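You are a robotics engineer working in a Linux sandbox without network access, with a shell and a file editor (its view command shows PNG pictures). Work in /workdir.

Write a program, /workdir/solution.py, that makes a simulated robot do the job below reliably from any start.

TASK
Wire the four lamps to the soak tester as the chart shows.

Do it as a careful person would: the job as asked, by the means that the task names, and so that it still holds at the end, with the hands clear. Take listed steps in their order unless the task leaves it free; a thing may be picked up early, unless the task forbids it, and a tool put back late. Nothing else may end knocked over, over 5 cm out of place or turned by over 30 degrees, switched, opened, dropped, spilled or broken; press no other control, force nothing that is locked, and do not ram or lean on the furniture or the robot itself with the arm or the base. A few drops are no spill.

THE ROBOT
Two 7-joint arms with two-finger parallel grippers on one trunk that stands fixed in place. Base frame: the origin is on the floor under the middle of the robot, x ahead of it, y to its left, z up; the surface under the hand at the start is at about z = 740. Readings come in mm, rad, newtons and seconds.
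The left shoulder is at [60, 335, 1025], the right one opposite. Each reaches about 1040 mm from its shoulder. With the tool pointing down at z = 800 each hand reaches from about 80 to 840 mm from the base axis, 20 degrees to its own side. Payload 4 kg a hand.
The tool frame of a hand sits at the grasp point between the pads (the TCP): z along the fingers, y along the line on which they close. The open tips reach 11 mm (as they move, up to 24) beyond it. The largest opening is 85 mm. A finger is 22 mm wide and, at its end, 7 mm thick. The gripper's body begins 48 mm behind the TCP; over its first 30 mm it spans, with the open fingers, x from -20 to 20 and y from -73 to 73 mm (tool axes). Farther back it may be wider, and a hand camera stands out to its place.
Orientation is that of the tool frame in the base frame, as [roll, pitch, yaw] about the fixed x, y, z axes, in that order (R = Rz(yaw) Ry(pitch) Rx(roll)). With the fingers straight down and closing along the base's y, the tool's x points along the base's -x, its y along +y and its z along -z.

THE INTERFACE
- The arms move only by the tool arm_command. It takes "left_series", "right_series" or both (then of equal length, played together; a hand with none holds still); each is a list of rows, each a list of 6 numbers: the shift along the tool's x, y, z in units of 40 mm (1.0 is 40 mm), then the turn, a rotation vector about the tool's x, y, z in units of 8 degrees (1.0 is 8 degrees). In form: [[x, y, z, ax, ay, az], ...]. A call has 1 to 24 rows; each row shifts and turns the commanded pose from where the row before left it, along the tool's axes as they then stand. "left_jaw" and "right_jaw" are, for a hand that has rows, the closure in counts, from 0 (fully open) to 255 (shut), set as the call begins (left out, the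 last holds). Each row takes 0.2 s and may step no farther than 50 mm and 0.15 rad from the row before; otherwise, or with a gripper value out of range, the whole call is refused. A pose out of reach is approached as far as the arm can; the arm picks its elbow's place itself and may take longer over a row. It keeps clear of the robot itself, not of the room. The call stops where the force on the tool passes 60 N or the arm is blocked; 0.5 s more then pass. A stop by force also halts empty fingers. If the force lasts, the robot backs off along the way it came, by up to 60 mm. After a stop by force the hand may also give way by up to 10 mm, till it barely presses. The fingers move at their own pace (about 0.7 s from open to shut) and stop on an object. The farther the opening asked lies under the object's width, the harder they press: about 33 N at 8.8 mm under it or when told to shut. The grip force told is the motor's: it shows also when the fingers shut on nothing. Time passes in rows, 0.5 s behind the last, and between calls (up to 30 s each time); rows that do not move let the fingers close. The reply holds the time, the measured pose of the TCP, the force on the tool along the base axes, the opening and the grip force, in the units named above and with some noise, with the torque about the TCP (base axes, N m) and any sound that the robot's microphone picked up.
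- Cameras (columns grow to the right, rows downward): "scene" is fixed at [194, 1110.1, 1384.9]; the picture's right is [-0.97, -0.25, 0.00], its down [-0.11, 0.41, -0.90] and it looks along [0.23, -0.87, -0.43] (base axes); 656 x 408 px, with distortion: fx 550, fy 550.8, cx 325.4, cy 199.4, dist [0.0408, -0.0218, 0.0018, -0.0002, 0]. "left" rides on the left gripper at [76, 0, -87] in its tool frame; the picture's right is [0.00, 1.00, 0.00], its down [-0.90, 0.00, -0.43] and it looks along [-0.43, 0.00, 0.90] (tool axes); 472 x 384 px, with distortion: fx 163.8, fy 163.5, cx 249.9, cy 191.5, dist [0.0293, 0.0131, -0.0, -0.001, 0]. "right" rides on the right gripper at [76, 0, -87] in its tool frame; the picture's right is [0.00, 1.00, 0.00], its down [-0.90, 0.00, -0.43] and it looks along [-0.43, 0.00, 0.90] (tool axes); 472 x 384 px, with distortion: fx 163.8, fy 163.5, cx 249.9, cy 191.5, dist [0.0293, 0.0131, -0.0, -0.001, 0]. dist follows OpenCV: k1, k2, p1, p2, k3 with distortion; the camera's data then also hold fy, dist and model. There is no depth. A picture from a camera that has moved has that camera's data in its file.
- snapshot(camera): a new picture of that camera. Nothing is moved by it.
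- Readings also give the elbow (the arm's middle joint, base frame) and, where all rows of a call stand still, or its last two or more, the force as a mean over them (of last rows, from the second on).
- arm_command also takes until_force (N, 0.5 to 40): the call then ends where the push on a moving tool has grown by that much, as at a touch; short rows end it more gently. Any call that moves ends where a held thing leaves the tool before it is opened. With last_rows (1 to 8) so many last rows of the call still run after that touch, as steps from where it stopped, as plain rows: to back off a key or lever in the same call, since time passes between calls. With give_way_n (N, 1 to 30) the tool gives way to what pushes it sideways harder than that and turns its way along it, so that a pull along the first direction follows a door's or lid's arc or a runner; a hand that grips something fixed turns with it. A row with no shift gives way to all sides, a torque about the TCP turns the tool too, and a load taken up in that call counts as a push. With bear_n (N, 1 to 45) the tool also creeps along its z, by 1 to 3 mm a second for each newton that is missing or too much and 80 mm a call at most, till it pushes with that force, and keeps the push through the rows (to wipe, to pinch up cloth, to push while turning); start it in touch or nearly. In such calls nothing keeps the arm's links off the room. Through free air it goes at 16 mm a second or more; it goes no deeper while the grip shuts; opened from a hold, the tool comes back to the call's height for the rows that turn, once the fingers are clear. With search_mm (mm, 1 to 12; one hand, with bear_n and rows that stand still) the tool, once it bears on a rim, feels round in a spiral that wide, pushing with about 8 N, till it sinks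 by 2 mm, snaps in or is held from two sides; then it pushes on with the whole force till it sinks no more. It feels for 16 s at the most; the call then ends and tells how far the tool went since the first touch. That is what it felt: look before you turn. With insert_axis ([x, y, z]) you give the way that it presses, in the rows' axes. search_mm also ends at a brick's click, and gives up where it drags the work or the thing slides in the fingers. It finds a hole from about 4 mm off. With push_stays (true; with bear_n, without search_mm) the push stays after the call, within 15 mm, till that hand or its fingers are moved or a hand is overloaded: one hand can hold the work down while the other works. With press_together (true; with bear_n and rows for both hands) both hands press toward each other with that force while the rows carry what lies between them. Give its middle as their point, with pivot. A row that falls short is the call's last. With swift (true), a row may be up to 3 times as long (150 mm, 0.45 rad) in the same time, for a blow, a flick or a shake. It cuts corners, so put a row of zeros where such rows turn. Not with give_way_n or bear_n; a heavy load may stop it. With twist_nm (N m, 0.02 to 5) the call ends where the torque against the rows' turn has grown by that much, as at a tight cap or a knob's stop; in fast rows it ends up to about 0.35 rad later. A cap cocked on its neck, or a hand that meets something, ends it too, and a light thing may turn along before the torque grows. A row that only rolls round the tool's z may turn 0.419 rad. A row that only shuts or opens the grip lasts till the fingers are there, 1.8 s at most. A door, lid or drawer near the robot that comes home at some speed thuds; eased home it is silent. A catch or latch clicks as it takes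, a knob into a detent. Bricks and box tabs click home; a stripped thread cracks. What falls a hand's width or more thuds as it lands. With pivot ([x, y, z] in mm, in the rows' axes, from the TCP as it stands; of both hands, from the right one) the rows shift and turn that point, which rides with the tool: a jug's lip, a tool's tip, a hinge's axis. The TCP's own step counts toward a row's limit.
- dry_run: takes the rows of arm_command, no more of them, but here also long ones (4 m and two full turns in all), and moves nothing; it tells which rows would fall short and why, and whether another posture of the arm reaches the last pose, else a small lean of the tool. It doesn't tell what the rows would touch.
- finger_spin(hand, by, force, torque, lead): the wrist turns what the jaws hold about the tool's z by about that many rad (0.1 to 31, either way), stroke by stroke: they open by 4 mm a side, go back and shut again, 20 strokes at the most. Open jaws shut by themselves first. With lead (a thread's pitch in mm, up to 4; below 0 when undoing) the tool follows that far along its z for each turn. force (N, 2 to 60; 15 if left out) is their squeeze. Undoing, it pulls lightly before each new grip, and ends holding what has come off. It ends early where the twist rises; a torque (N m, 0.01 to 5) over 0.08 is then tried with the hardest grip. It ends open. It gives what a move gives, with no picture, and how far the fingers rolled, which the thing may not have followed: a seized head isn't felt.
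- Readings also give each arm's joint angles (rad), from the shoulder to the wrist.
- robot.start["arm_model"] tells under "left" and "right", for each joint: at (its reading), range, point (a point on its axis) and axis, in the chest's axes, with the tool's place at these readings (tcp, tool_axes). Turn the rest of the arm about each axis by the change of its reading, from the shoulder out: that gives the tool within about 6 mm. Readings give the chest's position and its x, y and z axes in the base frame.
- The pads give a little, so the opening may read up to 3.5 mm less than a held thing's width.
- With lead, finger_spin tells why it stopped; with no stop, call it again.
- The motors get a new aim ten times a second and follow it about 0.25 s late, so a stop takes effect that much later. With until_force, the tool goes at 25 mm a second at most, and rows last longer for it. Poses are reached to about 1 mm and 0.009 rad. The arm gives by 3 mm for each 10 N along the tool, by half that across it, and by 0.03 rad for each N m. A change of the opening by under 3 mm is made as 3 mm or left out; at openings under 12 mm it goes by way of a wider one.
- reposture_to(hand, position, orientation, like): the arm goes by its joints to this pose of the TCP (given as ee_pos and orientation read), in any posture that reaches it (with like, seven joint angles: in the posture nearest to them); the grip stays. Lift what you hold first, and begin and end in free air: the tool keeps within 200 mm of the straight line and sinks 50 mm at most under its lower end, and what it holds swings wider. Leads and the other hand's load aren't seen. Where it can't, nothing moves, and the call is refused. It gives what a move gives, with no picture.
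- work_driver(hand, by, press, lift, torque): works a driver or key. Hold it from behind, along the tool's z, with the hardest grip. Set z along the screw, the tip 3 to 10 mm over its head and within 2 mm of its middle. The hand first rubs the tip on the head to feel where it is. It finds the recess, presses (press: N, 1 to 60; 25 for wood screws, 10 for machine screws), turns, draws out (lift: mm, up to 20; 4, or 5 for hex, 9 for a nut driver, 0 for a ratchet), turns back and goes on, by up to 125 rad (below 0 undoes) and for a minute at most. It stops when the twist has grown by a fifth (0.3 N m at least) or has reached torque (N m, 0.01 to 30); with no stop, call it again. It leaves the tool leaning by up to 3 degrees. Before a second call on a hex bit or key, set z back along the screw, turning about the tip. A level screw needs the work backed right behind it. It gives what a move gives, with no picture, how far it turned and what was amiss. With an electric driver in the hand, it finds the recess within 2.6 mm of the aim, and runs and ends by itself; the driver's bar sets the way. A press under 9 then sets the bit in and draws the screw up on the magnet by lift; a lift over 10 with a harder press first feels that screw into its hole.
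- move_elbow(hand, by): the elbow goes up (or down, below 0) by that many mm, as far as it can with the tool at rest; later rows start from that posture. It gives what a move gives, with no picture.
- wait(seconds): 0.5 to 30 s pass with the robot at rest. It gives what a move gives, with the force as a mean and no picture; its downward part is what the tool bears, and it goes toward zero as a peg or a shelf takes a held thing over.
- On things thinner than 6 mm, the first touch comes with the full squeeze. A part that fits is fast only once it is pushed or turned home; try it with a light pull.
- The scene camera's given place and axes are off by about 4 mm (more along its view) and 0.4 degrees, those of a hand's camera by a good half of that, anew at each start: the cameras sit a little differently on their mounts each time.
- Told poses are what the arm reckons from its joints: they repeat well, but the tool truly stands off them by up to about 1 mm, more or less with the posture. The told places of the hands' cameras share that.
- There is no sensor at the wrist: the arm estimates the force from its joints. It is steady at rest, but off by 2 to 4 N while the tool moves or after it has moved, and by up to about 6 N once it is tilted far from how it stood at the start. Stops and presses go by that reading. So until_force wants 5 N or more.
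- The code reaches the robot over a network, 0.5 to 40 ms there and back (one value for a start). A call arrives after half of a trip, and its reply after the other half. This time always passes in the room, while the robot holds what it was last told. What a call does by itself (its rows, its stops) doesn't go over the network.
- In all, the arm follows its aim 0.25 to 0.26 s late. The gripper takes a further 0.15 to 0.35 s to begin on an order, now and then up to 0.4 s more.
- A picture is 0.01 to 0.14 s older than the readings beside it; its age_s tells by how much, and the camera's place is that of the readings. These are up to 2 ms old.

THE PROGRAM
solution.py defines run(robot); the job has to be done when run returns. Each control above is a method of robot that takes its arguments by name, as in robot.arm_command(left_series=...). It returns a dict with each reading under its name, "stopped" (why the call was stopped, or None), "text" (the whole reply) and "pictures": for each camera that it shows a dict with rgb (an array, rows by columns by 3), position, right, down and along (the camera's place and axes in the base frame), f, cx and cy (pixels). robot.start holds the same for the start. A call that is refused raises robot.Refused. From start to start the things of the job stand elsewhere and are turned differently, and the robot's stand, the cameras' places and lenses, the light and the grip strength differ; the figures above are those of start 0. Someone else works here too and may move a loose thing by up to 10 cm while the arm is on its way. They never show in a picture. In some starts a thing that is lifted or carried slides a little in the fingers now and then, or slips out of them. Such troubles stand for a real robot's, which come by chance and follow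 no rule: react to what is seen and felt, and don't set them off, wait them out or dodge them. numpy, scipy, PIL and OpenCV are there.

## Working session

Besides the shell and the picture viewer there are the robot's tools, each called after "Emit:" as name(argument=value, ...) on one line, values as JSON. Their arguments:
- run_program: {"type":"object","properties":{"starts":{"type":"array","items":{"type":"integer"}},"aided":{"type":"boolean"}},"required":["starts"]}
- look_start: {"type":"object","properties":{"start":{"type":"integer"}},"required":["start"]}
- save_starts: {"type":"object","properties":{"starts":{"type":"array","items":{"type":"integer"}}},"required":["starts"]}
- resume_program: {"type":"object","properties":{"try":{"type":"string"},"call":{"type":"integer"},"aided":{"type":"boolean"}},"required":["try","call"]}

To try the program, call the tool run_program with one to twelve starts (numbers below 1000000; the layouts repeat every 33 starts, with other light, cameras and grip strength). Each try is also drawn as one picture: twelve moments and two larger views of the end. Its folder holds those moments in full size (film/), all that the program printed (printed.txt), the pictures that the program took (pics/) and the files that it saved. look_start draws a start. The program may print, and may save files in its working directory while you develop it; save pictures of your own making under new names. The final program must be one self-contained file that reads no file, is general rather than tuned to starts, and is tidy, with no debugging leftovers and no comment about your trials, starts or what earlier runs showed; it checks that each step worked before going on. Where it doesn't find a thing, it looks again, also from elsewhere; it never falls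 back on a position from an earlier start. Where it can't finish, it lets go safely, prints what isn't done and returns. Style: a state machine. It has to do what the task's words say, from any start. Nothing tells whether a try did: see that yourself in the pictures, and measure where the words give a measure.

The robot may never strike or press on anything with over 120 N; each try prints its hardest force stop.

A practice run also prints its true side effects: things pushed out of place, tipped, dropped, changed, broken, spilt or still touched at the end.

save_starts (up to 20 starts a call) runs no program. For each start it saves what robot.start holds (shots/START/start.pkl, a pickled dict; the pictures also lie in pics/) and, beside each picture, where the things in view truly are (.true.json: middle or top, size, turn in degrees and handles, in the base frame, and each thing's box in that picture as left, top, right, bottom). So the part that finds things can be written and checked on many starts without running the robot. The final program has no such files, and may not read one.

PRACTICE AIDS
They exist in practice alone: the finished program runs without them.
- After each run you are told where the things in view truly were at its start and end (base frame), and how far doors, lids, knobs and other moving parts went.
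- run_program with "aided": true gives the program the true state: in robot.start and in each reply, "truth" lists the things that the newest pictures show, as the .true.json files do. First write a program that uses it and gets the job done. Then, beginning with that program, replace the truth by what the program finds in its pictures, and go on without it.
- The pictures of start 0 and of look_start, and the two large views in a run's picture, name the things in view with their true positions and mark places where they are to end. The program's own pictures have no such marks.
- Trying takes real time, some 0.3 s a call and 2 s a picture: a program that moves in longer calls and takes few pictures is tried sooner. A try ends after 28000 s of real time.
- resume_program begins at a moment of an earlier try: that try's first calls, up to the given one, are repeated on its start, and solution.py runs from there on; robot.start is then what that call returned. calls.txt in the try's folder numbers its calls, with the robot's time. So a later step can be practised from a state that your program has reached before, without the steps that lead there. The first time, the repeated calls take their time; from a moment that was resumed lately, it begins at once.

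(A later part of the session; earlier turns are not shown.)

```bash
cd /workdir && ls && wc -l src/* && cat build.sh && cat src/a_base.py src/b_motion.py
```

```text
build.sh
dev
mont.py
pics
runs
shots
solution.py
src
start0
view
  130 src/a_base.py
  161 src/b_motion.py
  284 src/c_vision.py
  158 src/d_plugs.py
  297 src/e_plan.py
  462 src/f_main.py
 1492 total
#!/bin/sh
cd /workdir; if [ "$1" = final ]; then cat src/*.py > solution.py; else cat src/*.py dev/hook.py > solution.py; fi
if [ "$1" = quick ]; then sed -i 's/return State.PRESS_HOME/return State.FINISH/' solution.py; fi
python -m pyflakes solution.py 2>/dev/null; python -c "import solution"
"""Wire the four lamps to the soak tester as the chart shows.

The program finds the tester and the lamps, measures their sockets, reads the
chart, and then takes one plug after the other from the bench and pushes it
home.  A plug that cannot be taken where it lies is first laid somewhere better.

Lengths are in mm, angles in rad, forces in N.  The "rig" frame lies on the
bench under the middle of the tester's front: x into the boxes, y to the left.
A plug's frame lies in the middle of its body, with x along the pin.
"""
import itertools
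from contextlib import suppress
from dataclasses import dataclass, replace
from enum import Enum, auto
from functools import cached_property, lru_cache

import cv2
import numpy as np
from scipy.optimize import least_squares, linear_sum_assignment
from scipy.spatial.transform import Rotation

DEG = np.pi / 180
UP = np.array([0.0, 0.0, 1.0])

# The equipment, in the rig frame.
BENCH_HEIGHT = 740.0
BENCH_FRONT, BENCH_HALF_WIDTH = -335.0, 620.0
PORT_Y = (75.0, 25.0, -25.0, -75.0)
LAMP_Y = (330.0, 205.0, -205.0, -330.0)
SOCKET_Z = 42.0
TESTER_HALF_WIDTH, TESTER_HEIGHT = 113.0, 107.0
LAMP_HALF_WIDTH, LAMP_HEIGHT = 50.0, 92.0

# The leads.
HUES = {"red": 1.0, "yellow": 54.0, "green": 136.0, "blue": 222.0}
BODY_HALF_LENGTH, BODY_HALF_WIDTH = 15.0, 6.5
PIN_LENGTH = 10.0
CABLE_RADIUS = 2.0
LEAD_SPAN = 420.0
CABLE_HOLD = 70.0
HOME_LEEWAY = 3.5

# The robot.
TIP_REACH = 23.6
FINGER_HALF_WIDTH = 11.0
FULL_OPENING = 85.0
CAMERA_PLACE = np.array([76.0, 0.0, -87.0])
CLEAR_ROWS = 208
SAFE_HEIGHT = 150.0
READY_POSTURE = np.array([-0.2, 0.3, -0.7, 1.55, 0.2, 1.4, 2.6])


# ---------------------------------------------------------------- geometry

def turn(vector):
    """The rotation matrix of a rotation vector."""
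    return Rotation.from_rotvec(vector).as_matrix()


def turn_between(first, second):
    """The rotation vector from one set of axes to another, in the first one's axes."""
    return Rotation.from_matrix(first.T @ second).as_rotvec()


def wrap(angle):
    return (angle + np.pi) % (2 * np.pi) - np.pi


def lattice(*axes):
    """All combinations of the given coordinates, one to a row."""
    return np.stack(np.meshgrid(*axes, indexing="ij"), -1).reshape(-1, len(axes)).astype(float)


def ramp(value, low, high):
    return np.clip((value - low) / (high - low), 0.0, 1.0)


class Pose:
    """A place p with axes R."""

    def __init__(self, p=(0.0, 0.0, 0.0), R=None):
        self.p = np.array(p, float)
        self.R = np.eye(3) if R is None else R

    def __matmul__(self, other):
        return Pose(self.p + self.R @ other.p, self.R @ other.R)

    def inverse(self):
        return Pose(-self.R.T @ self.p, self.R.T)

    def outward(self, points):
        return np.asarray(points, float) @ self.R.T + self.p

    def inward(self, points):
        return (np.asarray(points, float) - self.p) @ self.R

    def shifted(self, by):
        return Pose(self.p + by, self.R)

    def at_height(self, z):
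        return Pose((self.p[0], self.p[1], z), self.R)

    @property
    def heading(self):
        return np.arctan2(self.R[1, 0], self.R[0, 0])

    @property
    def pitch(self):
        return -np.arcsin(self.R[2, 0])

    @property
    def roll(self):
        return np.arctan2(self.R[2, 1], self.R[2, 2])


def clearance(points, boxes):
    """The least distance of the points from the boxes, each given as a pose and half its size."""
    return min((np.linalg.norm(np.maximum(np.abs(pose.inward(points)) - half, 0), axis=1).min()
                for pose, half in boxes), default=np.inf)


def level_pose(p, heading):
    return Pose(p, turn(UP * heading))


def tool_pose(p, heading, lean):
    """Fingers down, camera looking toward `heading`, finger tips ahead of the wrist by `lean`."""
    return Pose(p, turn(UP * heading) @ turn((0.0, np.pi - lean, 0.0)))


# ---------------------------------------------------------------- motion

class Hindered(Exception):
    """A step did not go as planned."""


class Kinematics:
    """Foresees the postures that an arm goes through along a path of the tool."""

    def __init__(self, model, chest):
        self.at = np.array(model["at"])
        self.low, self.high = np.array(model["range"]).T
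        self.points = chest.outward(model["point"])
        self.axes = np.array(model["axis"]) @ chest.R.T
        self.tool = chest @ Pose(model["tcp"], np.array(model["tool_axes"]).T)

    def forward(self, joints):
        """The tool's pose, and a point and the axis of each joint."""
        R, shift, points, axes = np.eye(3), np.zeros(3), [], []
        for point, axis, own in zip(self.points, self.axes,
                                    turn(self.axes * (joints - self.at)[:, None])):
            points.append(R @ point + shift)
            axes.append(R @ axis)
            R = R @ own
            shift = points[-1] - R @ point
        return Pose(shift, R) @ self.tool, np.array(points), np.array(axes)

    def solve(self, joints, goal):
        """The nearest posture that reaches the goal and its joints' places, or None."""
        for _ in range(12):
            tool, points, axes = self.forward(joints)
            error = np.r_[(goal.p - tool.p) / 300, tool.R @ turn_between(tool.R, goal.R)]
            if np.abs(error).max() < 3e-3:
                return joints, points
            jacobian = np.vstack([np.cross(axes, tool.p - points).T / 300, axes.T])
            for _ in range(2):
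                change = jacobian.T @ np.linalg.solve(jacobian @ jacobian.T + 1e-4 * np.eye(6), error)
                jacobian[:, np.where(change > 0, joints >= self.high, joints <= self.low)] = 0
            joints = np.clip(joints + np.clip(change, -0.3, 0.3), self.low, self.high)
        return None


class Arm:
    """One arm with its gripper and camera, moved by poses in the base frame."""

    STILL = [0.0] * 6

    def __init__(self, robot, name):
        self.robot, self.name = robot, name
        self.side = 1 if name == "left" else -1
        self.reply = robot.start
        chest = Pose(robot.start["chest position"], np.array(robot.start["chest axes"]).T)
        self.kinematics = Kinematics(robot.start["arm_model"][name], chest)
        self.aim = self.pose
        self.mount = Pose()
        self.white = None
        self.sounds = ""

    def reading(self, key):
        return np.array(self.reply[f"{self.name}_{key}"], float)

    @property
    def pose(self):
        return Pose(self.reading("ee_pos"),
                    Rotation.from_euler("xyz", self.reading("orientation")).as_matrix())

    @property
    def joints(self):
        return self.reading("joint angles")

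    @property
    def gap(self):
        return float(self.reading("finger_gap"))

    def winding(self, pose):
        """How far the hand is turned from facing ahead, counted the one way that its wrist can go."""
        heading = np.arctan2(-pose.R[0, 1], pose.R[1, 1])
        return (self.side * heading + 35 * DEG) % (2 * np.pi) - 35 * DEG

    def trace(self, start, path, step):
        """The poses from the start through the path, a row apart."""
        poses = [start]
        for goal in path:
            here = poses[-1]
            wind = self.side * (self.winding(goal) - self.winding(here))
            tilt = turn_between(here.R, turn(-wind * UP) @ goal.R)
            count = int(np.ceil(max(1, np.linalg.norm(goal.p - here.p) / step,
                                    (abs(wind) + np.linalg.norm(tilt)) / 0.145)))
            poses += [Pose(here.p + part * (goal.p - here.p), turn(part * wind * UP) @ here.R @ turn(part * tilt))
                      for part in np.arange(1, count + 1) / count]
        return poses

    def foresee(self, joints, path):
        """The postures along the path and the places that the arm sweeps, or None if it is out of reach."""
        postures, swept = [joints], []
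        for pose in self.trace(self.kinematics.forward(joints)[0], path, 40.0):
            solved = self.kinematics.solve(postures[-1], pose)
            if solved is None or solved[0][3] < 0.3 or np.abs(solved[0] - postures[-1]).max() > 0.6:
                return None
            postures.append(solved[0])
            chain = np.vstack([solved[1][[1, 3, 5]], pose.p])
            swept.append(np.linspace(chain[:-1], chain[1:], 6).reshape(-1, 3))
        return postures, np.vstack(swept)

    def send(self, rows, opening=None, **options):
        """One call of arm_command; tells whether all of its rows were carried out."""
        options[f"{self.name}_series"] = rows
        if opening is not None:
            options[f"{self.name}_jaw"] = int(round(255 * (1 - opening / FULL_OPENING)))
        self.reply = self.robot.arm_command(**options)
        self.sounds += "".join(line for line in self.reply["text"].splitlines() if line.startswith("heard"))
        return not self.reply["stopped"] and "out of reach" not in self.reply["text"]

    def follow(self, path, step, pause, **options):
        """Runs through the poses of the path; tells whether the end was reached."""
        poses = self.trace(self.aim, path, step)
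        rows = [np.r_[here.inward(there.p) / 40, turn_between(here.R, there.R) / (8 * DEG)].tolist()
                for here, there in zip(poses, poses[1:])] + [self.STILL] * pause
        for first in range(0, len(rows), 24):
            if not self.send(rows[first:first + 24], **options):
                self.aim = self.pose
                return False
        self.aim = poses[-1]
        return True

    def move(self, *path, step=40.0, **options):
        """A move through free air, which has to arrive."""
        if not self.follow(path, step, 1, **options):
            raise Hindered(f"the {self.name} arm did not arrive: {self.reply['stopped'] or 'out of reach'}")
        # The commanded pose is never told: keep the estimate of it near the measured one.
        measured = self.pose
        self.aim = Pose((self.aim.p + measured.p) / 2,
                        self.aim.R @ turn(turn_between(self.aim.R, measured.R) / 2))

    def press(self, goal, force, step=3.0):
        """Moves toward the goal until the push has grown by `force`; tells whether it has."""
        touched = not self.follow([goal], step, 0, until_force=force)
        if touched and np.linalg.norm(turn_between(self.aim.R, goal.R)) < 2 * DEG:
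            self.aim = Pose(self.aim.p, goal.R)
        return touched

    def picture(self):
        """A new picture, its camera placed by the tool's reading, which the moves go by too."""
        picture = self.robot.snapshot(camera=self.name)["pictures"][self.name]
        place = self.pose.outward(CAMERA_PLACE)
        return dict(picture, position=place) if np.linalg.norm(place - picture["position"]) < 4 else picture

    def set_opening(self, opening):
        self.send([self.STILL], opening=opening)

    def reposture(self, joints, pose):
        """Takes about that posture at that pose, if the robot finds a way; tells whether the arm has it."""
        if np.abs(self.joints - joints).max() > 0.25:
            with suppress(self.robot.Refused):
                self.reply = self.robot.reposture_to(
                    hand=self.name, position=pose.p.tolist(), like=joints.tolist(),
                    orientation=Rotation.from_matrix(pose.R).as_euler("xyz").tolist())
                self.aim = self.pose
        return np.abs(self.joints - joints).max() < 0.8
```

```bash
cd /workdir && cat src/c_vision.py
```

```text
# ---------------------------------------------------------------- pictures

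class View:
    """A picture with the pose of the camera that took it."""

    def __init__(self, picture, mount=None):
        self.rgb = np.asarray(picture["rgb"], np.float32)
        self.told = Pose(picture["position"],
                         np.column_stack([picture[axis] for axis in ("right", "down", "along")]))
        self.pose = self.told @ (mount or Pose())
        self.focal = np.array([picture["f"], picture.get("fy", picture["f"])])
        self.centre = np.array([picture["cx"], picture["cy"]])
        self.dist = np.array(picture.get("dist", np.zeros(5)), float)
        self.last_row = self.rgb.shape[0] - 1 if mount is None else CLEAR_ROWS
        self.white = np.full(3, 110.0, np.float32)
        self.tints = {}

    def distort(self, flat):
        k1, k2, p1, p2, k3 = self.dist
        x, y = flat[..., 0], flat[..., 1]
        r2 = x * x + y * y
        gain = 1 + r2 * (k1 + r2 * (k2 + r2 * k3))
        return np.stack([x * gain + 2 * p1 * x * y + p2 * (r2 + 2 * x * x),
                         y * gain + 2 * p2 * x * y + p1 * (r2 + 2 * y * y)], -1)

    def project(self, points, pose=None):
        local = (pose or self.pose).inward(points)
        flat = np.clip(local[..., :2] / np.maximum(local[..., 2:], 1e-3), -1.6, 1.6)
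        return self.distort(flat) * self.focal + self.centre

    def flatten(self, pixels):
        """Pixels as undistorted coordinates at unit distance."""
        bent = (np.asarray(pixels, float) - self.centre) / self.focal
        flat = bent
        for _ in range(8):
            flat = flat + 0.7 * (bent - self.distort(flat))
        return flat

    @cached_property
    def rays(self):
        """The direction in which each pixel looks."""
        rows, columns = np.indices(self.rgb.shape[:2])
        rays = np.dstack([self.flatten(np.dstack([columns, rows])), np.ones(rows.shape)]) @ self.pose.R.T
        return rays / np.linalg.norm(rays, axis=2, keepdims=True)

    def sees(self, points):
        column, row = np.moveaxis(self.project(points), -1, 0)
        return (column > 1) & (column < self.rgb.shape[1] - 2) & (row > 1) & (row < self.last_row)

    def sample(self, image, points):
        """The image's values at a row or a grid of points in space."""
        pixels = self.project(points).astype(np.float32)
        values = cv2.remap(image, pixels.reshape(len(pixels), -1, 2), None, cv2.INTER_LINEAR)
        return values.reshape(pixels.shape[:-1] + image.shape[2:])

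    def balance(self, bench):
        """Takes the colour of the bench, at those of the points that are in view, as grey."""
        seen = bench[self.sees(bench)]
        if len(seen) > 30:
            self.white = np.maximum(np.median(self.sample(self.rgb, seen), 0), 10).astype(np.float32)

    @property
    def grey(self):
        return (self.rgb / self.white)[..., :2].mean(2)

    def sort_colours(self, frame):
        """Works out how much of each pixel shows each lead's colour, from 0 to 1."""
        balanced = cv2.GaussianBlur(self.rgb / self.white, (0, 0), 0.6)
        hue, saturation, value = cv2.split(cv2.cvtColor(balanced, cv2.COLOR_RGB2HSV))
        camera, rays = frame.inward(self.pose.p), self.rays @ frame.R
        front = camera - rays * min(camera[0], -1.0) / np.maximum(rays[..., :1], 1e-6)
        on_tester = (np.abs(front[..., 1]) < LAMP_Y[1] - LAMP_HALF_WIDTH) & (front[..., 2] > -4)
        for colour, wanted in HUES.items():
            # The tester's housing is a dull blue itself.
            dull = np.where(on_tester, 0.40, 0.16) if colour == "blue" else 0.16
            off_hue = np.abs((hue - wanted + 180) % 360 - 180)
            chroma = (saturation * value * ramp(off_hue, 26, 18)
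                      * ramp(saturation, dull, dull + 0.12)).astype(np.float32)
            full = cv2.dilate(chroma, cv2.getStructuringElement(cv2.MORPH_ELLIPSE, (5, 5)))
            self.tints[colour] = ramp(chroma / np.maximum(full, 0.3), 0.2, 0.8)

    def colour_at(self, colour, points):
        return self.sample(self.tints[colour], points) * self.sees(points)


# ---------------------------------------------------------------- the rig

def rig_pattern():
    """Points of the rig, and how much lighter than average they look."""
    rows = []
    for y in LAMP_Y:
        rows += [(x, y + dy, LAMP_HEIGHT, 0.85) for x, dy in ((50, 0), (20, 0), (80, 0), (50, 30), (50, -30))]
        rows += [(0, y + dy, 15, 0.15) for dy in (-38, 0, 38)]
        rows += [(-25, y + dy, 0, -0.15) for dy in (-38, 20, 38)]
    for y in (-100, -50, 0, 50, 100):
        rows += [(0, y, 15, -0.55), (0, y, 50, -0.55), (-25, y, 0, -0.15),
                 (15, y, TESTER_HEIGHT, -0.15), (100, y, TESTER_HEIGHT, -0.15)]
    for y in (400, -400):
        rows += [(50, y, LAMP_HEIGHT, -0.25), (0, y, 15, -0.15)]
    rows = np.array(rows, float)
    return rows[:, :3], rows[:, 3]


def locate_rig(views):
    """The rig's rough frame, from the dark tester between the light lamps, or None."""
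    points, weights = rig_pattern()
    greys = [cv2.GaussianBlur(view.grey, (0, 0), 1) for view in views]

    def scores(trials):
        placed = np.einsum("tij,pj->tpi", turn(np.outer(trials[:, 2], UP)), points)
        placed += np.c_[trials[:, :2], np.full(len(trials), BENCH_HEIGHT)][:, None]
        total = 0
        for view, grey in zip(views, greys):
            light = view.sample(grey, placed)
            total = total + ((light > 0.42) * (np.clip(light, 0.5, 1.8) - 1.15)) @ weights
        return total / len(views)

    trials = lattice(np.arange(450, 900, 15), np.arange(-240, 241, 15), np.arange(-20, 21, 5) * DEG)
    for spacing in (4.0, 1.2, 0.0):
        found = np.concatenate([scores(part) for part in np.array_split(trials, 8)])
        best = trials[np.argmax(found)]
        trials = best + lattice(*[range(-5, 6)] * 3) * (1, 1, DEG / 4) * spacing
    return level_pose((best[0], best[1], BENCH_HEIGHT), best[2]) if found.max() > 8 else None


def upright_patch(view, frame, middle, half_width, half_height, grain):
    """The grey picture of an upright rectangle on the rig's front, seen square on."""
    across = np.arange(half_width, -half_width - grain / 2, -grain)
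    down = np.arange(half_height, -half_height - grain / 2, -grain)
    offsets = np.stack(np.broadcast_arrays(0.0, across[None], down[:, None]), -1)
    return view.sample(view.grey, middle + offsets @ frame.R.T)


def spot_socket(view, frame, expected, ringed, leeway):
    """The pixel of a socket within `leeway` of where it is expected, or None."""
    grain, half = 0.5, 16.0 if ringed else 9.0
    if not view.sees(expected + UP * half):
        return None
    span = np.arange(-half, half + grain / 2, grain)
    radius = np.hypot(span[None], span[:, None])
    model = ramp(radius, 2.0, 5.0) * (ramp(radius, 15.0, 11.0).clip(0.25) if ringed else 1.0)
    patch = upright_patch(view, frame, expected, half + leeway, half + leeway, grain)
    match = cv2.matchTemplate(patch, model.astype(np.float32), cv2.TM_CCOEFF_NORMED)
    _, likeness, _, (column, row) = cv2.minMaxLoc(match)
    if likeness < 0.7 or patch[row:row + len(span), column:column + len(span)].std() < 0.04:
        return None
    return view.project(expected + frame.R @ (0.0, leeway - column * grain, leeway - row * grain))


class Rig:
    """The tester and the lamps.  Sockets 0 to 3 are the tester's, 4 to 7 the lamps', from the left."""

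    DRAWING = lattice([0.0], PORT_Y + LAMP_Y, [SOCKET_Z])

    def __init__(self, frame):
        self.frame = frame
        self.places = self.DRAWING.copy()
        self.sightings = []

    @property
    def bench(self):
        return self.frame.p[2]

    def socket(self, index):
        return self.frame @ Pose(self.places[index])

    @staticmethod
    def name(index):
        return f"port {'ABCD'[index]}" if index < len(PORT_Y) else f"lamp {index - len(PORT_Y) + 1}"

    def sockets_on(self, side):
        """The sockets to the left (1) or to the right (-1) of the middle, from the middle outward."""
        return np.argsort(side * self.places[:, 1])[len(self.places) // 2:].tolist()

    def seat(self, index):
        """The pose of a plug that is home in that socket."""
        return self.socket(index) @ Pose((-BODY_HALF_LENGTH, 0, 0))

    def boxes(self):
        """The housings and the tabs that hold the lamps down, each as a pose and half its size."""
        rows = np.array([(80, 0, 0, 80, TESTER_HALF_WIDTH, TESTER_HEIGHT)]
                        + [(50, y, 0, 50, LAMP_HALF_WIDTH, LAMP_HEIGHT) for y in LAMP_Y]
                        + [(0, y, 0, 20, 9, 0) for y in LAMP_Y])
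        return [(self.frame @ Pose(row[:3]), row[3:]) for row in rows]

    def floor(self, height):
        """A grid of points, 2 mm apart, that high over the bench before the boxes."""
        xs, ys = np.arange(BENCH_FRONT, -4, 2.0), np.arange(-BENCH_HALF_WIDTH, BENCH_HALF_WIDTH, 2.0)
        return self.frame.outward(lattice(xs, ys, [height])).reshape(len(xs), len(ys), 3)

    def times_seen(self):
        return np.bincount([index for _, _, index, _ in self.sightings], minlength=len(self.places))

    def measure(self, looks, leeway):
        """Fits the sockets' places and the hand cameras' mounts to (arm, view) pairs."""
        self.sightings = []
        for (arm, view), index in itertools.product(looks, range(len(self.places))):
            place = self.socket(index).p
            sight = self.frame.R.T @ (place - view.pose.p)
            if sight[0] > 0.5 * np.linalg.norm(sight):
                pixel = spot_socket(view, self.frame, place, index < len(PORT_Y), leeway)
                if pixel is not None:
                    self.sightings.append((arm, view, index, pixel))
        if len(self.sightings) < 3:
            return
        arms = list(dict.fromkeys(arm for arm, _ in looks))
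        spread = np.r_[30, 30, 1.0, 5 * DEG, [1.0, 2.0, 0.3] * len(LAMP_Y),
                       [2.0, 2.0, 3.0, 0.3 * DEG, 0.3 * DEG, 0.3 * DEG] * len(arms)]
        origin, heading = self.frame.at_height(BENCH_HEIGHT).p, self.frame.heading

        def unpack(unknowns):
            values = unknowns * spread
            places = self.DRAWING + np.r_[np.zeros(12), values[4:16]].reshape(-1, 3)
            mounts = {arm: Pose(v[:3], turn(v[3:])) for arm, v in zip(arms, values[16:].reshape(-1, 6))}
            return level_pose(origin + values[:3], heading + values[3]), places, mounts

        def misfit(unknowns):
            frame, places, mounts = unpack(unknowns)
            errors = np.concatenate([view.project(frame.outward(places[index]), view.told @ mounts[arm]) - pixel
                                     for arm, view, index, pixel in self.sightings]) / 0.35
            return np.r_[errors / (1 + errors ** 2 / 4) ** 0.25, unknowns]

        self.frame, self.places, mounts = unpack(least_squares(misfit, np.zeros(len(spread))).x)
        for arm, view in looks:
            arm.mount = mounts[arm]
            view.pose = view.told @ arm.mount
        self.sightings = [(arm, view, index, pixel) for arm, view, index, pixel in self.sightings
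                          if np.linalg.norm(view.project(self.socket(index).p) - pixel) < 1.5]

    def labels(self, index):
        """Pictures of the letter or digit that is printed by a socket, 24 pixels high."""
        offset, height = ((0, 0, 25.0), 22.0) if index < len(PORT_Y) else ((0, -33.5, 28.5), 24.0)
        middle = self.socket(index).outward(offset)
        return [upright_patch(view, self.frame, middle, height * 0.42, height * 0.55, height / 24)
                for _, view, seen, _ in self.sightings if seen == index and view.sees(middle + UP * height / 2)]


# ---------------------------------------------------------------- the chart

def chart_bar(view, colour):
    """The left and right end of the chart's bar of that colour, undistorted, or None."""
    mask = (view.tints[colour][:view.last_row] > 0.5).astype(np.uint8)
    count, parts = cv2.connectedComponents(mask)
    bars = []
    for part in range(1, count):
        points = view.flatten(np.argwhere(parts == part)[:, ::-1])
        if len(points) < 80:
            continue
        middle = points.mean(0)
        _, spread, (axis, _) = np.linalg.svd(points - middle, full_matrices=False)
        if spread[0] > 12 * spread[1] and abs(axis[0]) > 0.9:
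            half = axis * np.sign(axis[0]) * spread[0] * np.sqrt(3 / len(points))
            bars.append((len(points), [middle + half, middle - half]))
    return np.array(max(bars, key=lambda bar: bar[0])[1]) if bars else None


def read_chart(view, rig):
    """For each colour, the sockets whose labels match those at the ends of its bar, or None."""
    bars = {colour: chart_bar(view, colour) for colour in HUES}
    if any(ends is None for ends in bars.values()):
        return None
    # Lengths on the sheet are given for bars of 196 mm; the camera sees it upside down.
    colours = sorted(bars, key=lambda colour: -bars[colour][:, 1].mean())
    lines = 58.5 * np.arange(len(colours))
    to_picture, _ = cv2.findHomography(lattice(lines, [0, 196])[:, ::-1].copy(),
                                       np.vstack([bars[colour] for colour in colours]))

    def sign(x, y, height):
        sheet = np.stack(np.meshgrid(np.arange(-16, 17), np.arange(-17, 18)), -1) * height / 24 + (x, y)
        pixels = view.distort(cv2.perspectiveTransform(sheet, to_picture)) * view.focal + view.centre
        return cv2.remap(view.grey, pixels.astype(np.float32), None, cv2.INTER_LINEAR)

    matched = []
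    for x, height, sockets in ((-31, 36.0, range(0, 4)), (298, 29.0, range(4, 8))):
        labels = [rig.labels(index) for index in sockets]
        likeness = np.array([[max((cv2.matchTemplate(sign(x, y - 10, height), label, cv2.TM_CCOEFF_NORMED).max()
                                   for label in pictures), default=0.0) for pictures in labels] for y in lines])
        rows, columns = linear_sum_assignment(-likeness)
        if np.sort(likeness[rows, columns])[1] < 0.6:
            return None
        matched.append([sockets[column] for column in columns])
    return dict(zip(colours, zip(*matched)))
```

```bash
cd /workdir && sed -n 1,420p src/f_main.py
```

```text
# ---------------------------------------------------------------- the job

class State(Enum):
    GET_READY = auto()
    FIND_RIG = auto()
    MEASURE_RIG = auto()
    READ_CHART = auto()
    SURVEY = auto()
    INSPECT = auto()
    GRASP = auto()
    CARRY = auto()
    INSERT = auto()
    LET_GO = auto()
    LAY_DOWN = auto()
    CHECK = auto()
    DRAW_OUT = auto()
    TEASE_OUT = auto()
    PRESS_HOME = auto()
    RECOVER = auto()
    FINISH = auto()
    DONE = auto()


class Wiring:
    """The state machine: each state is the method of its name, which returns the next state."""

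    MOST_ROUNDS, MOST_TROUBLES, MOST_FREEINGS, MOST_PRESSES = 120, 60, 8, 4

    def __init__(self, robot):
        self.robot = robot
        self.arms = [Arm(robot, "left"), Arm(robot, "right")]
        self.rig = self.bench = None
        self.errand = None
        self.close_views = []     # of the errand's plug, the first from straight above
        self.held = None          # the pose of the plug in the tool frame
        self.tugged = set()       # the sockets whose plugs may have been pulled at since they went home
        self.pressed = []         # the sockets at which pressing home was tried
        self.rounds = 0

    def run(self):
        state, troubles = State.GET_READY, 0
        while state is not State.DONE:
            try:
                state = getattr(self, state.name.lower())()
            except (Hindered, self.robot.Refused) as trouble:
                print(f"{state.name}: {trouble}")
                troubles += 1
                state = State.RECOVER if troubles < self.MOST_TROUBLES else State.FINISH

    # ------------------------------------------------------------ helpers

    def go_home(self):
        bench, arm = self.bench, self.arm
        path = [bench.lifted(arm.aim)]
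        if arm.foresee(arm.joints, path + [bench.home(arm)]) is None or "out of reach" in arm.reply["text"]:
            path.append(tool_pose((400, arm.side * 120, path[0].p[2]), arm.side * arm.winding(arm.aim), 0))
        arm.move(*path, bench.home(arm))
        arm.reposture(bench.home_joints.setdefault(arm, arm.joints), arm.aim)

    def engage(self, arm):
        """Gives that arm the room over the bench."""
        if arm is not self.arm:
            self.go_home()
            self.arm.move(self.bench.rest(self.arm))
            self.arm = arm
            self.go_home()

    def take_stance(self, poses):
        """Goes to the first of the poses that the arm can get to; tells whether there is one."""
        for pose in poses:
            if self.bench.passable(self.arm, self.arm.joints, [pose]):
                self.arm.move(pose)
                return True
        return False

    def look(self):
        arm = self.arm
        view = View(arm.picture(), arm.mount)
        if arm.white is not None:
            view.white = arm.white
        view.balance(self.rig.frame.outward(lattice(range(-320, -10, 12), range(-500, 501, 12), [0])))
        arm.white = view.white
        return view

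    def look_for_leads(self, loose_only=True):
        view = self.look()
        view.sort_colours(self.rig.frame)
        for socket in self.bench.wired if loose_only else ():
            set_aside(view, self.bench.wanted[socket], self.rig.seat(socket))
        return view

    def find_loose(self, view, colours):
        """The plugs on the bench, no more of each colour than it has sockets left."""
        counts = {colour: len(self.bench.open_sockets(colour)) for colour in colours}
        return [plug for colour, count in counts.items() if count
                for plug in find_plugs(view, self.rig, colour)[:count] if plug.misfit < 2 * GOOD_FIT]

    def look_at_plug(self, plug, offsets, heading):
        """A view of the plug from the first of the level offsets that the camera can get to, or None."""
        stances = []
        for offset, facing in itertools.product(offsets, (heading, 0, self.arm.side * np.pi / 2, np.pi)):
            ahead = -offset @ (np.cos(facing), np.sin(facing), 0)
            pose = tool_pose(plug.pose.p + offset, facing, (10 + max(ahead, 0) / 10) * DEG)
            pose = self.bench.lifted(pose.shifted(-pose.R @ CAMERA_PLACE * (1, 1, 0)))
            if ahead > -30 and self.rig.frame.inward(pose.p)[0] < 80:
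                stances.append(pose)
        return self.look_for_leads() if self.take_stance(stances) else None

    def examine(self, socket):
        """Looks from near by whether the socket has its plug, and gives the view."""
        bench, arm, seat = self.bench, self.arm, self.rig.seat(socket)
        y = arm.side * self.rig.places[socket][1]
        self.take_stance(bench.stance(arm, x, y + aside, SAFE_HEIGHT, heading, 15)
                         for x, aside, heading in itertools.product((-50, -110), (0, 80, -80), (0, 25)))
        view = self.look_for_leads(loose_only=False)
        plug = fit_plug([view], bench.wanted[socket], seat, LENGTHWISE)
        ahead, aside, _ = seat.inward(plug.pose.p)
        bench.wired.pop(socket, None)
        if plug.misfit < 1.5 * GOOD_FIT and abs(aside) < 3.5 and -PIN_LENGTH < ahead < 4:
            bench.wired[socket] = -ahead
        return view

    def hover(self, height):
        """Brings the open fingers that high over where they are to grip."""
        over = self.errand.grasp.shifted(height * UP)
        self.arm.move(self.bench.lifted(over), over, opening=self.errand.grip.opening)

    def take_hold(self):
        """Lowers the fingers gently round the errand's plug, and shuts them."""
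        arm, plug, grip, grasp = self.arm, self.errand.plug, self.errand.grip, self.errand.grasp
        if arm.press(grasp, 8, step=4.5) and arm.pose.p[2] > grasp.p[2] + 5:
            raise Hindered(f"the fingers met something beside the {plug.colour} plug")
        arm.set_opening(0)
        if not grip.gaps[0] < arm.gap < grip.gaps[1]:
            raise Hindered(f"the fingers shut to {arm.gap:.0f} mm on the {plug.colour} plug")
        self.held = Pose(arm.pose.inward(plug.pose.p) * (1, 0, 1), grip.tool.R.T)

    def retake(self, socket, arm):
        """Takes hold of the plug in that socket; tells whether it is there and can be got at."""
        self.engage(arm)
        view = self.examine(socket)
        self.errand = self.bench.retaking(socket, view, arm) if socket in self.bench.wired else None
        if self.errand:
            self.hover(40)
            self.take_hold()
        return self.errand is not None

    def lift_lead(self, path):
        """Follows the path with the held lead; if that catches, goes straight to the path's end."""
        arm, self.tugged = self.arm, set(self.bench.wired)
        if not arm.follow([self.bench.lifted(arm.aim)] + path, 25, 0):
            arm.move(self.bench.lifted(arm.aim), path[-1], step=25)

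    def release(self):
        """Opens the hand, lowering what it still holds to the bench first."""
        arm, held, self.held = self.arm, self.held, None
        if held is not None and arm.gap > 2:
            room = min(-110 - self.rig.frame.inward(arm.pose.p)[0], 0)
            arm.follow([arm.aim.shifted(room * self.rig.frame.R[:, 0])], 15, 0)
            arm.press(arm.aim.at_height(self.rig.bench + TIP_REACH + 8), 8, step=4.5)
        arm.set_opening(self.errand.grip.opening)

    def before_socket(self, distance, rise=0.0):
        """The tool's pose with the held plug that far from being home."""
        return self.errand.goal @ Pose((-distance, 0, rise)) @ self.held.inverse()

    # ------------------------------------------------------------ states

    def get_ready(self):
        """Brings both arms into the posture in which their joints have room to work over the whole bench."""
        for y in (200, 280, 150):
            poses = {arm: tool_pose((430, arm.side * y, 1060), 0, 0) for arm in self.arms}
            for arm, pose in poses.items():
                arm.follow([pose], 40, 0)
            ready = [arm.reposture(READY_POSTURE, pose) for arm, pose in poses.items()]
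            if all(ready):
                break
        return State.FIND_RIG

    def find_rig(self):
        pictures = list(self.robot.start["pictures"].values())
        for lean in (10, 20, 0):
            views = [View(picture) for picture in pictures]
            for view in views:
                view.balance(lattice(range(400, 540, 10), range(-300, 301, 20), [BENCH_HEIGHT]))
            frame = locate_rig(views)
            if frame is not None:
                self.rig = Rig(frame)
                self.bench = Bench(self.rig, self.arms)
                return State.MEASURE_RIG
            for arm in self.arms:
                arm.move(tool_pose((430, arm.side * 180, 1060), 0, lean * DEG))
            pictures = [self.robot.snapshot(camera=arm.name)["pictures"][arm.name] for arm in self.arms]
        print("The tester and the lamps were not found.")
        return State.FINISH

    def measure_rig(self):
        bench, looks = self.bench, []
        bench.other(self.arm).move(bench.rest(bench.other(self.arm)))
        first = (-85, 10, 150, 0, 34), (-60, 130, 140, 40, 20), (-40, 250, 150, 10, 30), (-45, 350, 145, 30, 28)
        further = (-45, -20, 145, 10, 28), (-45, 180, 145, 5, 28), (-30, 310, 145, 15, 25)
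        for stances in (first, further):
            for arm in (self.arm, bench.other(self.arm)):
                self.engage(arm)
                self.go_home()
                for stance in stances:
                    if self.take_stance([bench.stance(arm, *stance)]):
                        looks.append((arm, self.look()))
                        self.rig.measure(looks, 10 if len(self.rig.sightings) > 3 else 22)
            if self.rig.times_seen().min() >= 2:
                return State.READ_CHART
        if self.rig.times_seen().sum() >= 12:
            return State.READ_CHART
        print("The sockets were not found.")
        return State.FINISH

    def read_chart(self):
        for stance in ((50, 20, 330, 0, 54), (20, 20, 320, 0, 58), (60, -20, 350, 10, 50)):
            self.go_home()
            self.take_stance([self.bench.stance(self.arm, *stance)])
            chart = read_chart(self.look_for_leads(), self.rig)
            if chart:
                self.bench.wanted = {socket: colour for colour, sockets in chart.items() for socket in sockets}
                return State.SURVEY
        print("The chart could not be read.")
        return State.FINISH

    def survey(self):
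        """Looks over the bench and decides which lead to work on, and how."""
        bench = self.bench
        self.go_home()
        if any("pop" in arm.sounds for arm in self.arms):
            return State.CHECK
        self.rounds += 1
        if self.rounds > self.MOST_ROUNDS:
            return State.FINISH
        bench.loose, bench.overviews = [], []
        stuck, errands = [colour for colour in HUES if bench.open_sockets(colour)], []
        if not stuck:
            return State.PRESS_HOME
        for x, y in ((-185, 0), (-185, -150), (-185, 280), (-110, 0)):
            if stuck and (self.take_stance([bench.stance(self.arm, x, y, 270, 0, 10)]) or not bench.overviews):
                view = self.look_for_leads()
                bench.overviews.append(view)
                found = [plug for plug in self.find_loose(view, stuck) if plug.misfit < GOOD_FIT]
                bench.note(found)
                errands += filter(None, (bench.choose([plug for plug in found if plug.colour == colour], view, self.arm)
                                         for colour in stuck))
                stuck = [colour for colour in stuck if all(errand.plug.colour != colour for errand in errands)]
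        errand = min(errands, key=bench.precedence, default=None)
        risky = [colour for colour in stuck if bench.anchors(colour) and bench.would_fling(colour)]
        if errand:
            stuck = [colour for colour in stuck if bench.freed.count(colour) < 3]
        if errand and not bench.anchors(errand.plug.colour):
            # A lead that lies all loose may yet be uncovered when the others get their first ends in.
            stuck = [colour for colour in stuck if bench.anchors(colour) and colour not in risky]
        if not stuck:
            self.errand = errand
            return State.INSPECT
        colour = min(stuck, key=lambda colour: bench.freed.count(colour) + 3 * (colour in risky))
        bench.freed.append(colour)
        times = bench.freed.count(colour)
        if times > self.MOST_FREEINGS:
            return State.FINISH
        return State.DRAW_OUT if bench.anchors(colour) and times % 3 else State.TEASE_OUT

    def inspect(self):
        """Looks at the chosen plug from above and from the side, and chooses the grip anew."""
        bench, chosen = self.bench, self.errand.plug
        self.engage(self.errand.arm)
        heading = self.arm.side * self.arm.winding(self.errand.grasp)
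        above = self.look_at_plug(chosen, [np.zeros(3)], heading) or self.look_for_leads()
        found = [plug for plug in self.find_loose(above, HUES) if plug.misfit < max(GOOD_FIT, 1.2 * chosen.misfit)]
        again = [plug for plug in found if plug.is_near(chosen, 35)]
        if not again:
            raise Hindered(f"the {chosen.colour} plug is not where it was seen")
        plug = min(again, key=lambda plug: np.linalg.norm(plug.pose.p - chosen.pose.p))
        bench.note(found)
        bench.loose.remove(plug)
        middle = self.rig.frame.outward((-200, 0, 0))
        sides = sorted(np.outer((180, -180), plug.pose.R[:, 1]), key=lambda side: side @ (plug.pose.p - middle))
        self.close_views = [view for view in (above, self.look_at_plug(plug, sides, heading)) if view]
        if len(self.close_views) > 1:
            plug = locate_plug(self.close_views, self.rig, plug, (0, 10, 20, 30))
        errand = bench.choose([plug], above, self.arm)
        if errand is None:
            raise Hindered(f"there is no way to take the {plug.colour} plug")
        self.errand = errand
        return State.GRASP

    def grasp(self):
        errand = self.errand
        arm, grip, colour = errand.arm, errand.grip, errand.plug.colour
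        self.engage(arm)
        tight = clearance(errand.plug.pose.outward(grip.hand), self.rig.boxes()) < 15
        self.hover(95 if tight else 60)
        view = self.look_for_leads()
        seen = fit_plug([view], colour, errand.plug.pose, LYING_FLAT)
        if seen.misfit > 2 * GOOD_FIT or not seen.is_near(errand.plug, 7):
            raise Hindered(f"the {colour} plug is not where it was seen")
        seen = locate_plug(self.close_views + [view], self.rig, errand.plug)
        if self.bench.has_room(replace(errand, plug=seen)):
            errand.plug = seen
        if not tight:
            arm.move(errand.grasp.shifted(22 * errand.plug.pose.R[:, 2]), step=20)
        self.take_hold()
        return State.CARRY

    def carry(self):
        bench, errand, arm = self.bench, self.errand, self.arm
        self.tugged = set(bench.wired)
        nose = lattice(np.arange(errand.grip.along + 10, 31, 2), (-5, 0, 5), [3])
        if cable_cover(self.close_views[0], errand.plug, nose) > 0.02:
            # A cable over the plug's nose would be taken along: slip out from under it first.
            backward = -errand.plug.pose.R[:, 0] * (1, 1, 0)
            arm.move(arm.aim.shifted(2 * UP + (32 - errand.grip.along) * backward), step=8)
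        if errand.socket is None:
            return State.LAY_DOWN
        height = SAFE_HEIGHT if errand.socket < len(PORT_Y) else 210
        path = [bench.lifted(arm.aim, height), bench.lifted(self.before_socket(60), height)]
        if not bench.passable(arm, arm.joints, path):
            path = [bench.lifted(arm.aim), bench.lifted(self.before_socket(60))]
        arm.move(*path, self.before_socket(30), step=25)
        return State.INSERT

    def insert(self):
        arm, colour = self.arm, self.errand.plug.colour
        for attempt, rise in enumerate((0, 3.5, -3.5)):
            view = self.look_for_leads(loose_only=False)
            view.last_row = view.rgb.shape[0]
            expected = arm.pose @ self.held
            from_behind = expected.inward(view.pose.p)[0] < 0
            seen = fit_plug([view], colour, expected, UP_OR_DOWN if from_behind else LENGTHWISE)
            ahead, _, above = expected.inward(seen.pose.p)
            if seen.misfit > 2 * GOOD_FIT or max(abs(ahead), abs(above)) > 7 or arm.gap < self.errand.grip.gaps[0]:
                raise Hindered(f"the {colour} plug has slid in the fingers")
            rise -= above * (abs(above) > 2)
            arm.move(self.before_socket(PIN_LENGTH + 7, rise), step=8)
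            snaps = arm.sounds.count("snap")
            arm.press(self.before_socket(2, rise), 12)
            arm.press(self.before_socket(-13, rise), 25)
            if arm.sounds.count("snap") > snaps:
                return State.LET_GO
            arm.move(self.before_socket(30, rise), self.before_socket(30), step=8)
        raise Hindered(f"the {colour} plug did not go into {self.rig.name(self.errand.socket)}")

    def let_go(self):
        arm, errand, self.held = self.arm, self.errand, None
        arm.follow([Pose(arm.pose.p, arm.aim.R)], 8, 0)
        arm.set_opening(errand.grip.opening)
        clear = arm.aim @ Pose((0, 0, -60))
        arm.move(clear, self.bench.lifted(clear.shifted(-20 * errand.goal.R[:, 0])), step=20)
        self.examine(errand.socket)
        self.tugged.discard(errand.socket)
        if self.bench.wired.get(errand.socket, np.inf) > HOME_LEEWAY:
            self.tugged.add(errand.socket)
            raise Hindered(f"the {errand.plug.colour} plug is not home in {self.rig.name(errand.socket)}")
        self.errand = None
        return State.SURVEY

    def lay_down(self):
        bench, arm, errand = self.bench, self.arm, self.errand
        height = SAFE_HEIGHT if errand.twist > 60 * DEG else 110
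        over = [bench.lifted(pose, height) for pose in (arm.aim, errand.arrival)]
        arm.move(*over, errand.arrival.shifted(30 * UP), step=18)
        arm.press(errand.arrival, 8)
        arm.set_opening(errand.grip.opening)
        bench.tried.append(errand)
        self.held = self.errand = None
        return State.SURVEY

    def check(self):
        """Looks at every socket from near by."""
        for arm in (self.arm, self.bench.other(self.arm)):
            self.engage(arm)
            arm.sounds = ""
            for socket in self.rig.sockets_on(arm.side):
                self.examine(socket)
        return State.SURVEY

    def draw_out(self):
        """Frees a plug that is buried or out of sight, by lifting its whole lead at the end that is in."""
        bench, colour = self.bench, self.bench.freed[-1]
        (socket,), (wanting,) = bench.anchors(colour), bench.open_sockets(colour)
        self.engage(self.arm if wanting in self.rig.sockets_on(self.arm.side) else bench.other(self.arm))
        self.examine(wanting)
        if wanting in bench.wired:
            self.tugged.add(wanting)
            return State.SURVEY
        for arm in (self.arm, bench.other(self.arm)):
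            path = bench.hoist(colour, arm, self.rig.socket(socket).outward((-90, 0, 0)))
            if path and self.retake(socket, arm):
                del bench.wired[socket]
                arm.move(self.before_socket(45), step=8)
                arm.sounds = ""
                self.lift_lead(path)
                arm.move(self.before_socket(30), step=25)
                return State.INSERT
        raise Hindered(f"the {colour} lead could not be drawn out")

    def tease_out(self):
        """Frees a plug that has no room for the fingers, by taking its cable."""
        bench, colour = self.bench, self.bench.freed[-1]
        errand = self.errand = bench.cable_hold(colour, bench.overviews)
        if errand:
            self.engage(errand.arm)
            above = self.look_at_plug(errand.plug, [-CABLE_HOLD * errand.plug.pose.R[:, 0]], 0)
            errand = bench.cable_hold(colour, [above or self.look_for_leads()])
        if errand is None:
            raise Hindered(f"there is no way to take the {colour} lead")
        self.errand = errand
        self.engage(errand.arm)
        self.hover(40)
        self.take_hold()
        self.tugged = set(bench.wired)
        return State.LAY_DOWN

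    def press_home(self):
        """Pushes a plug in once more: a lead that was dragged across its own may have drawn it out a little."""
```

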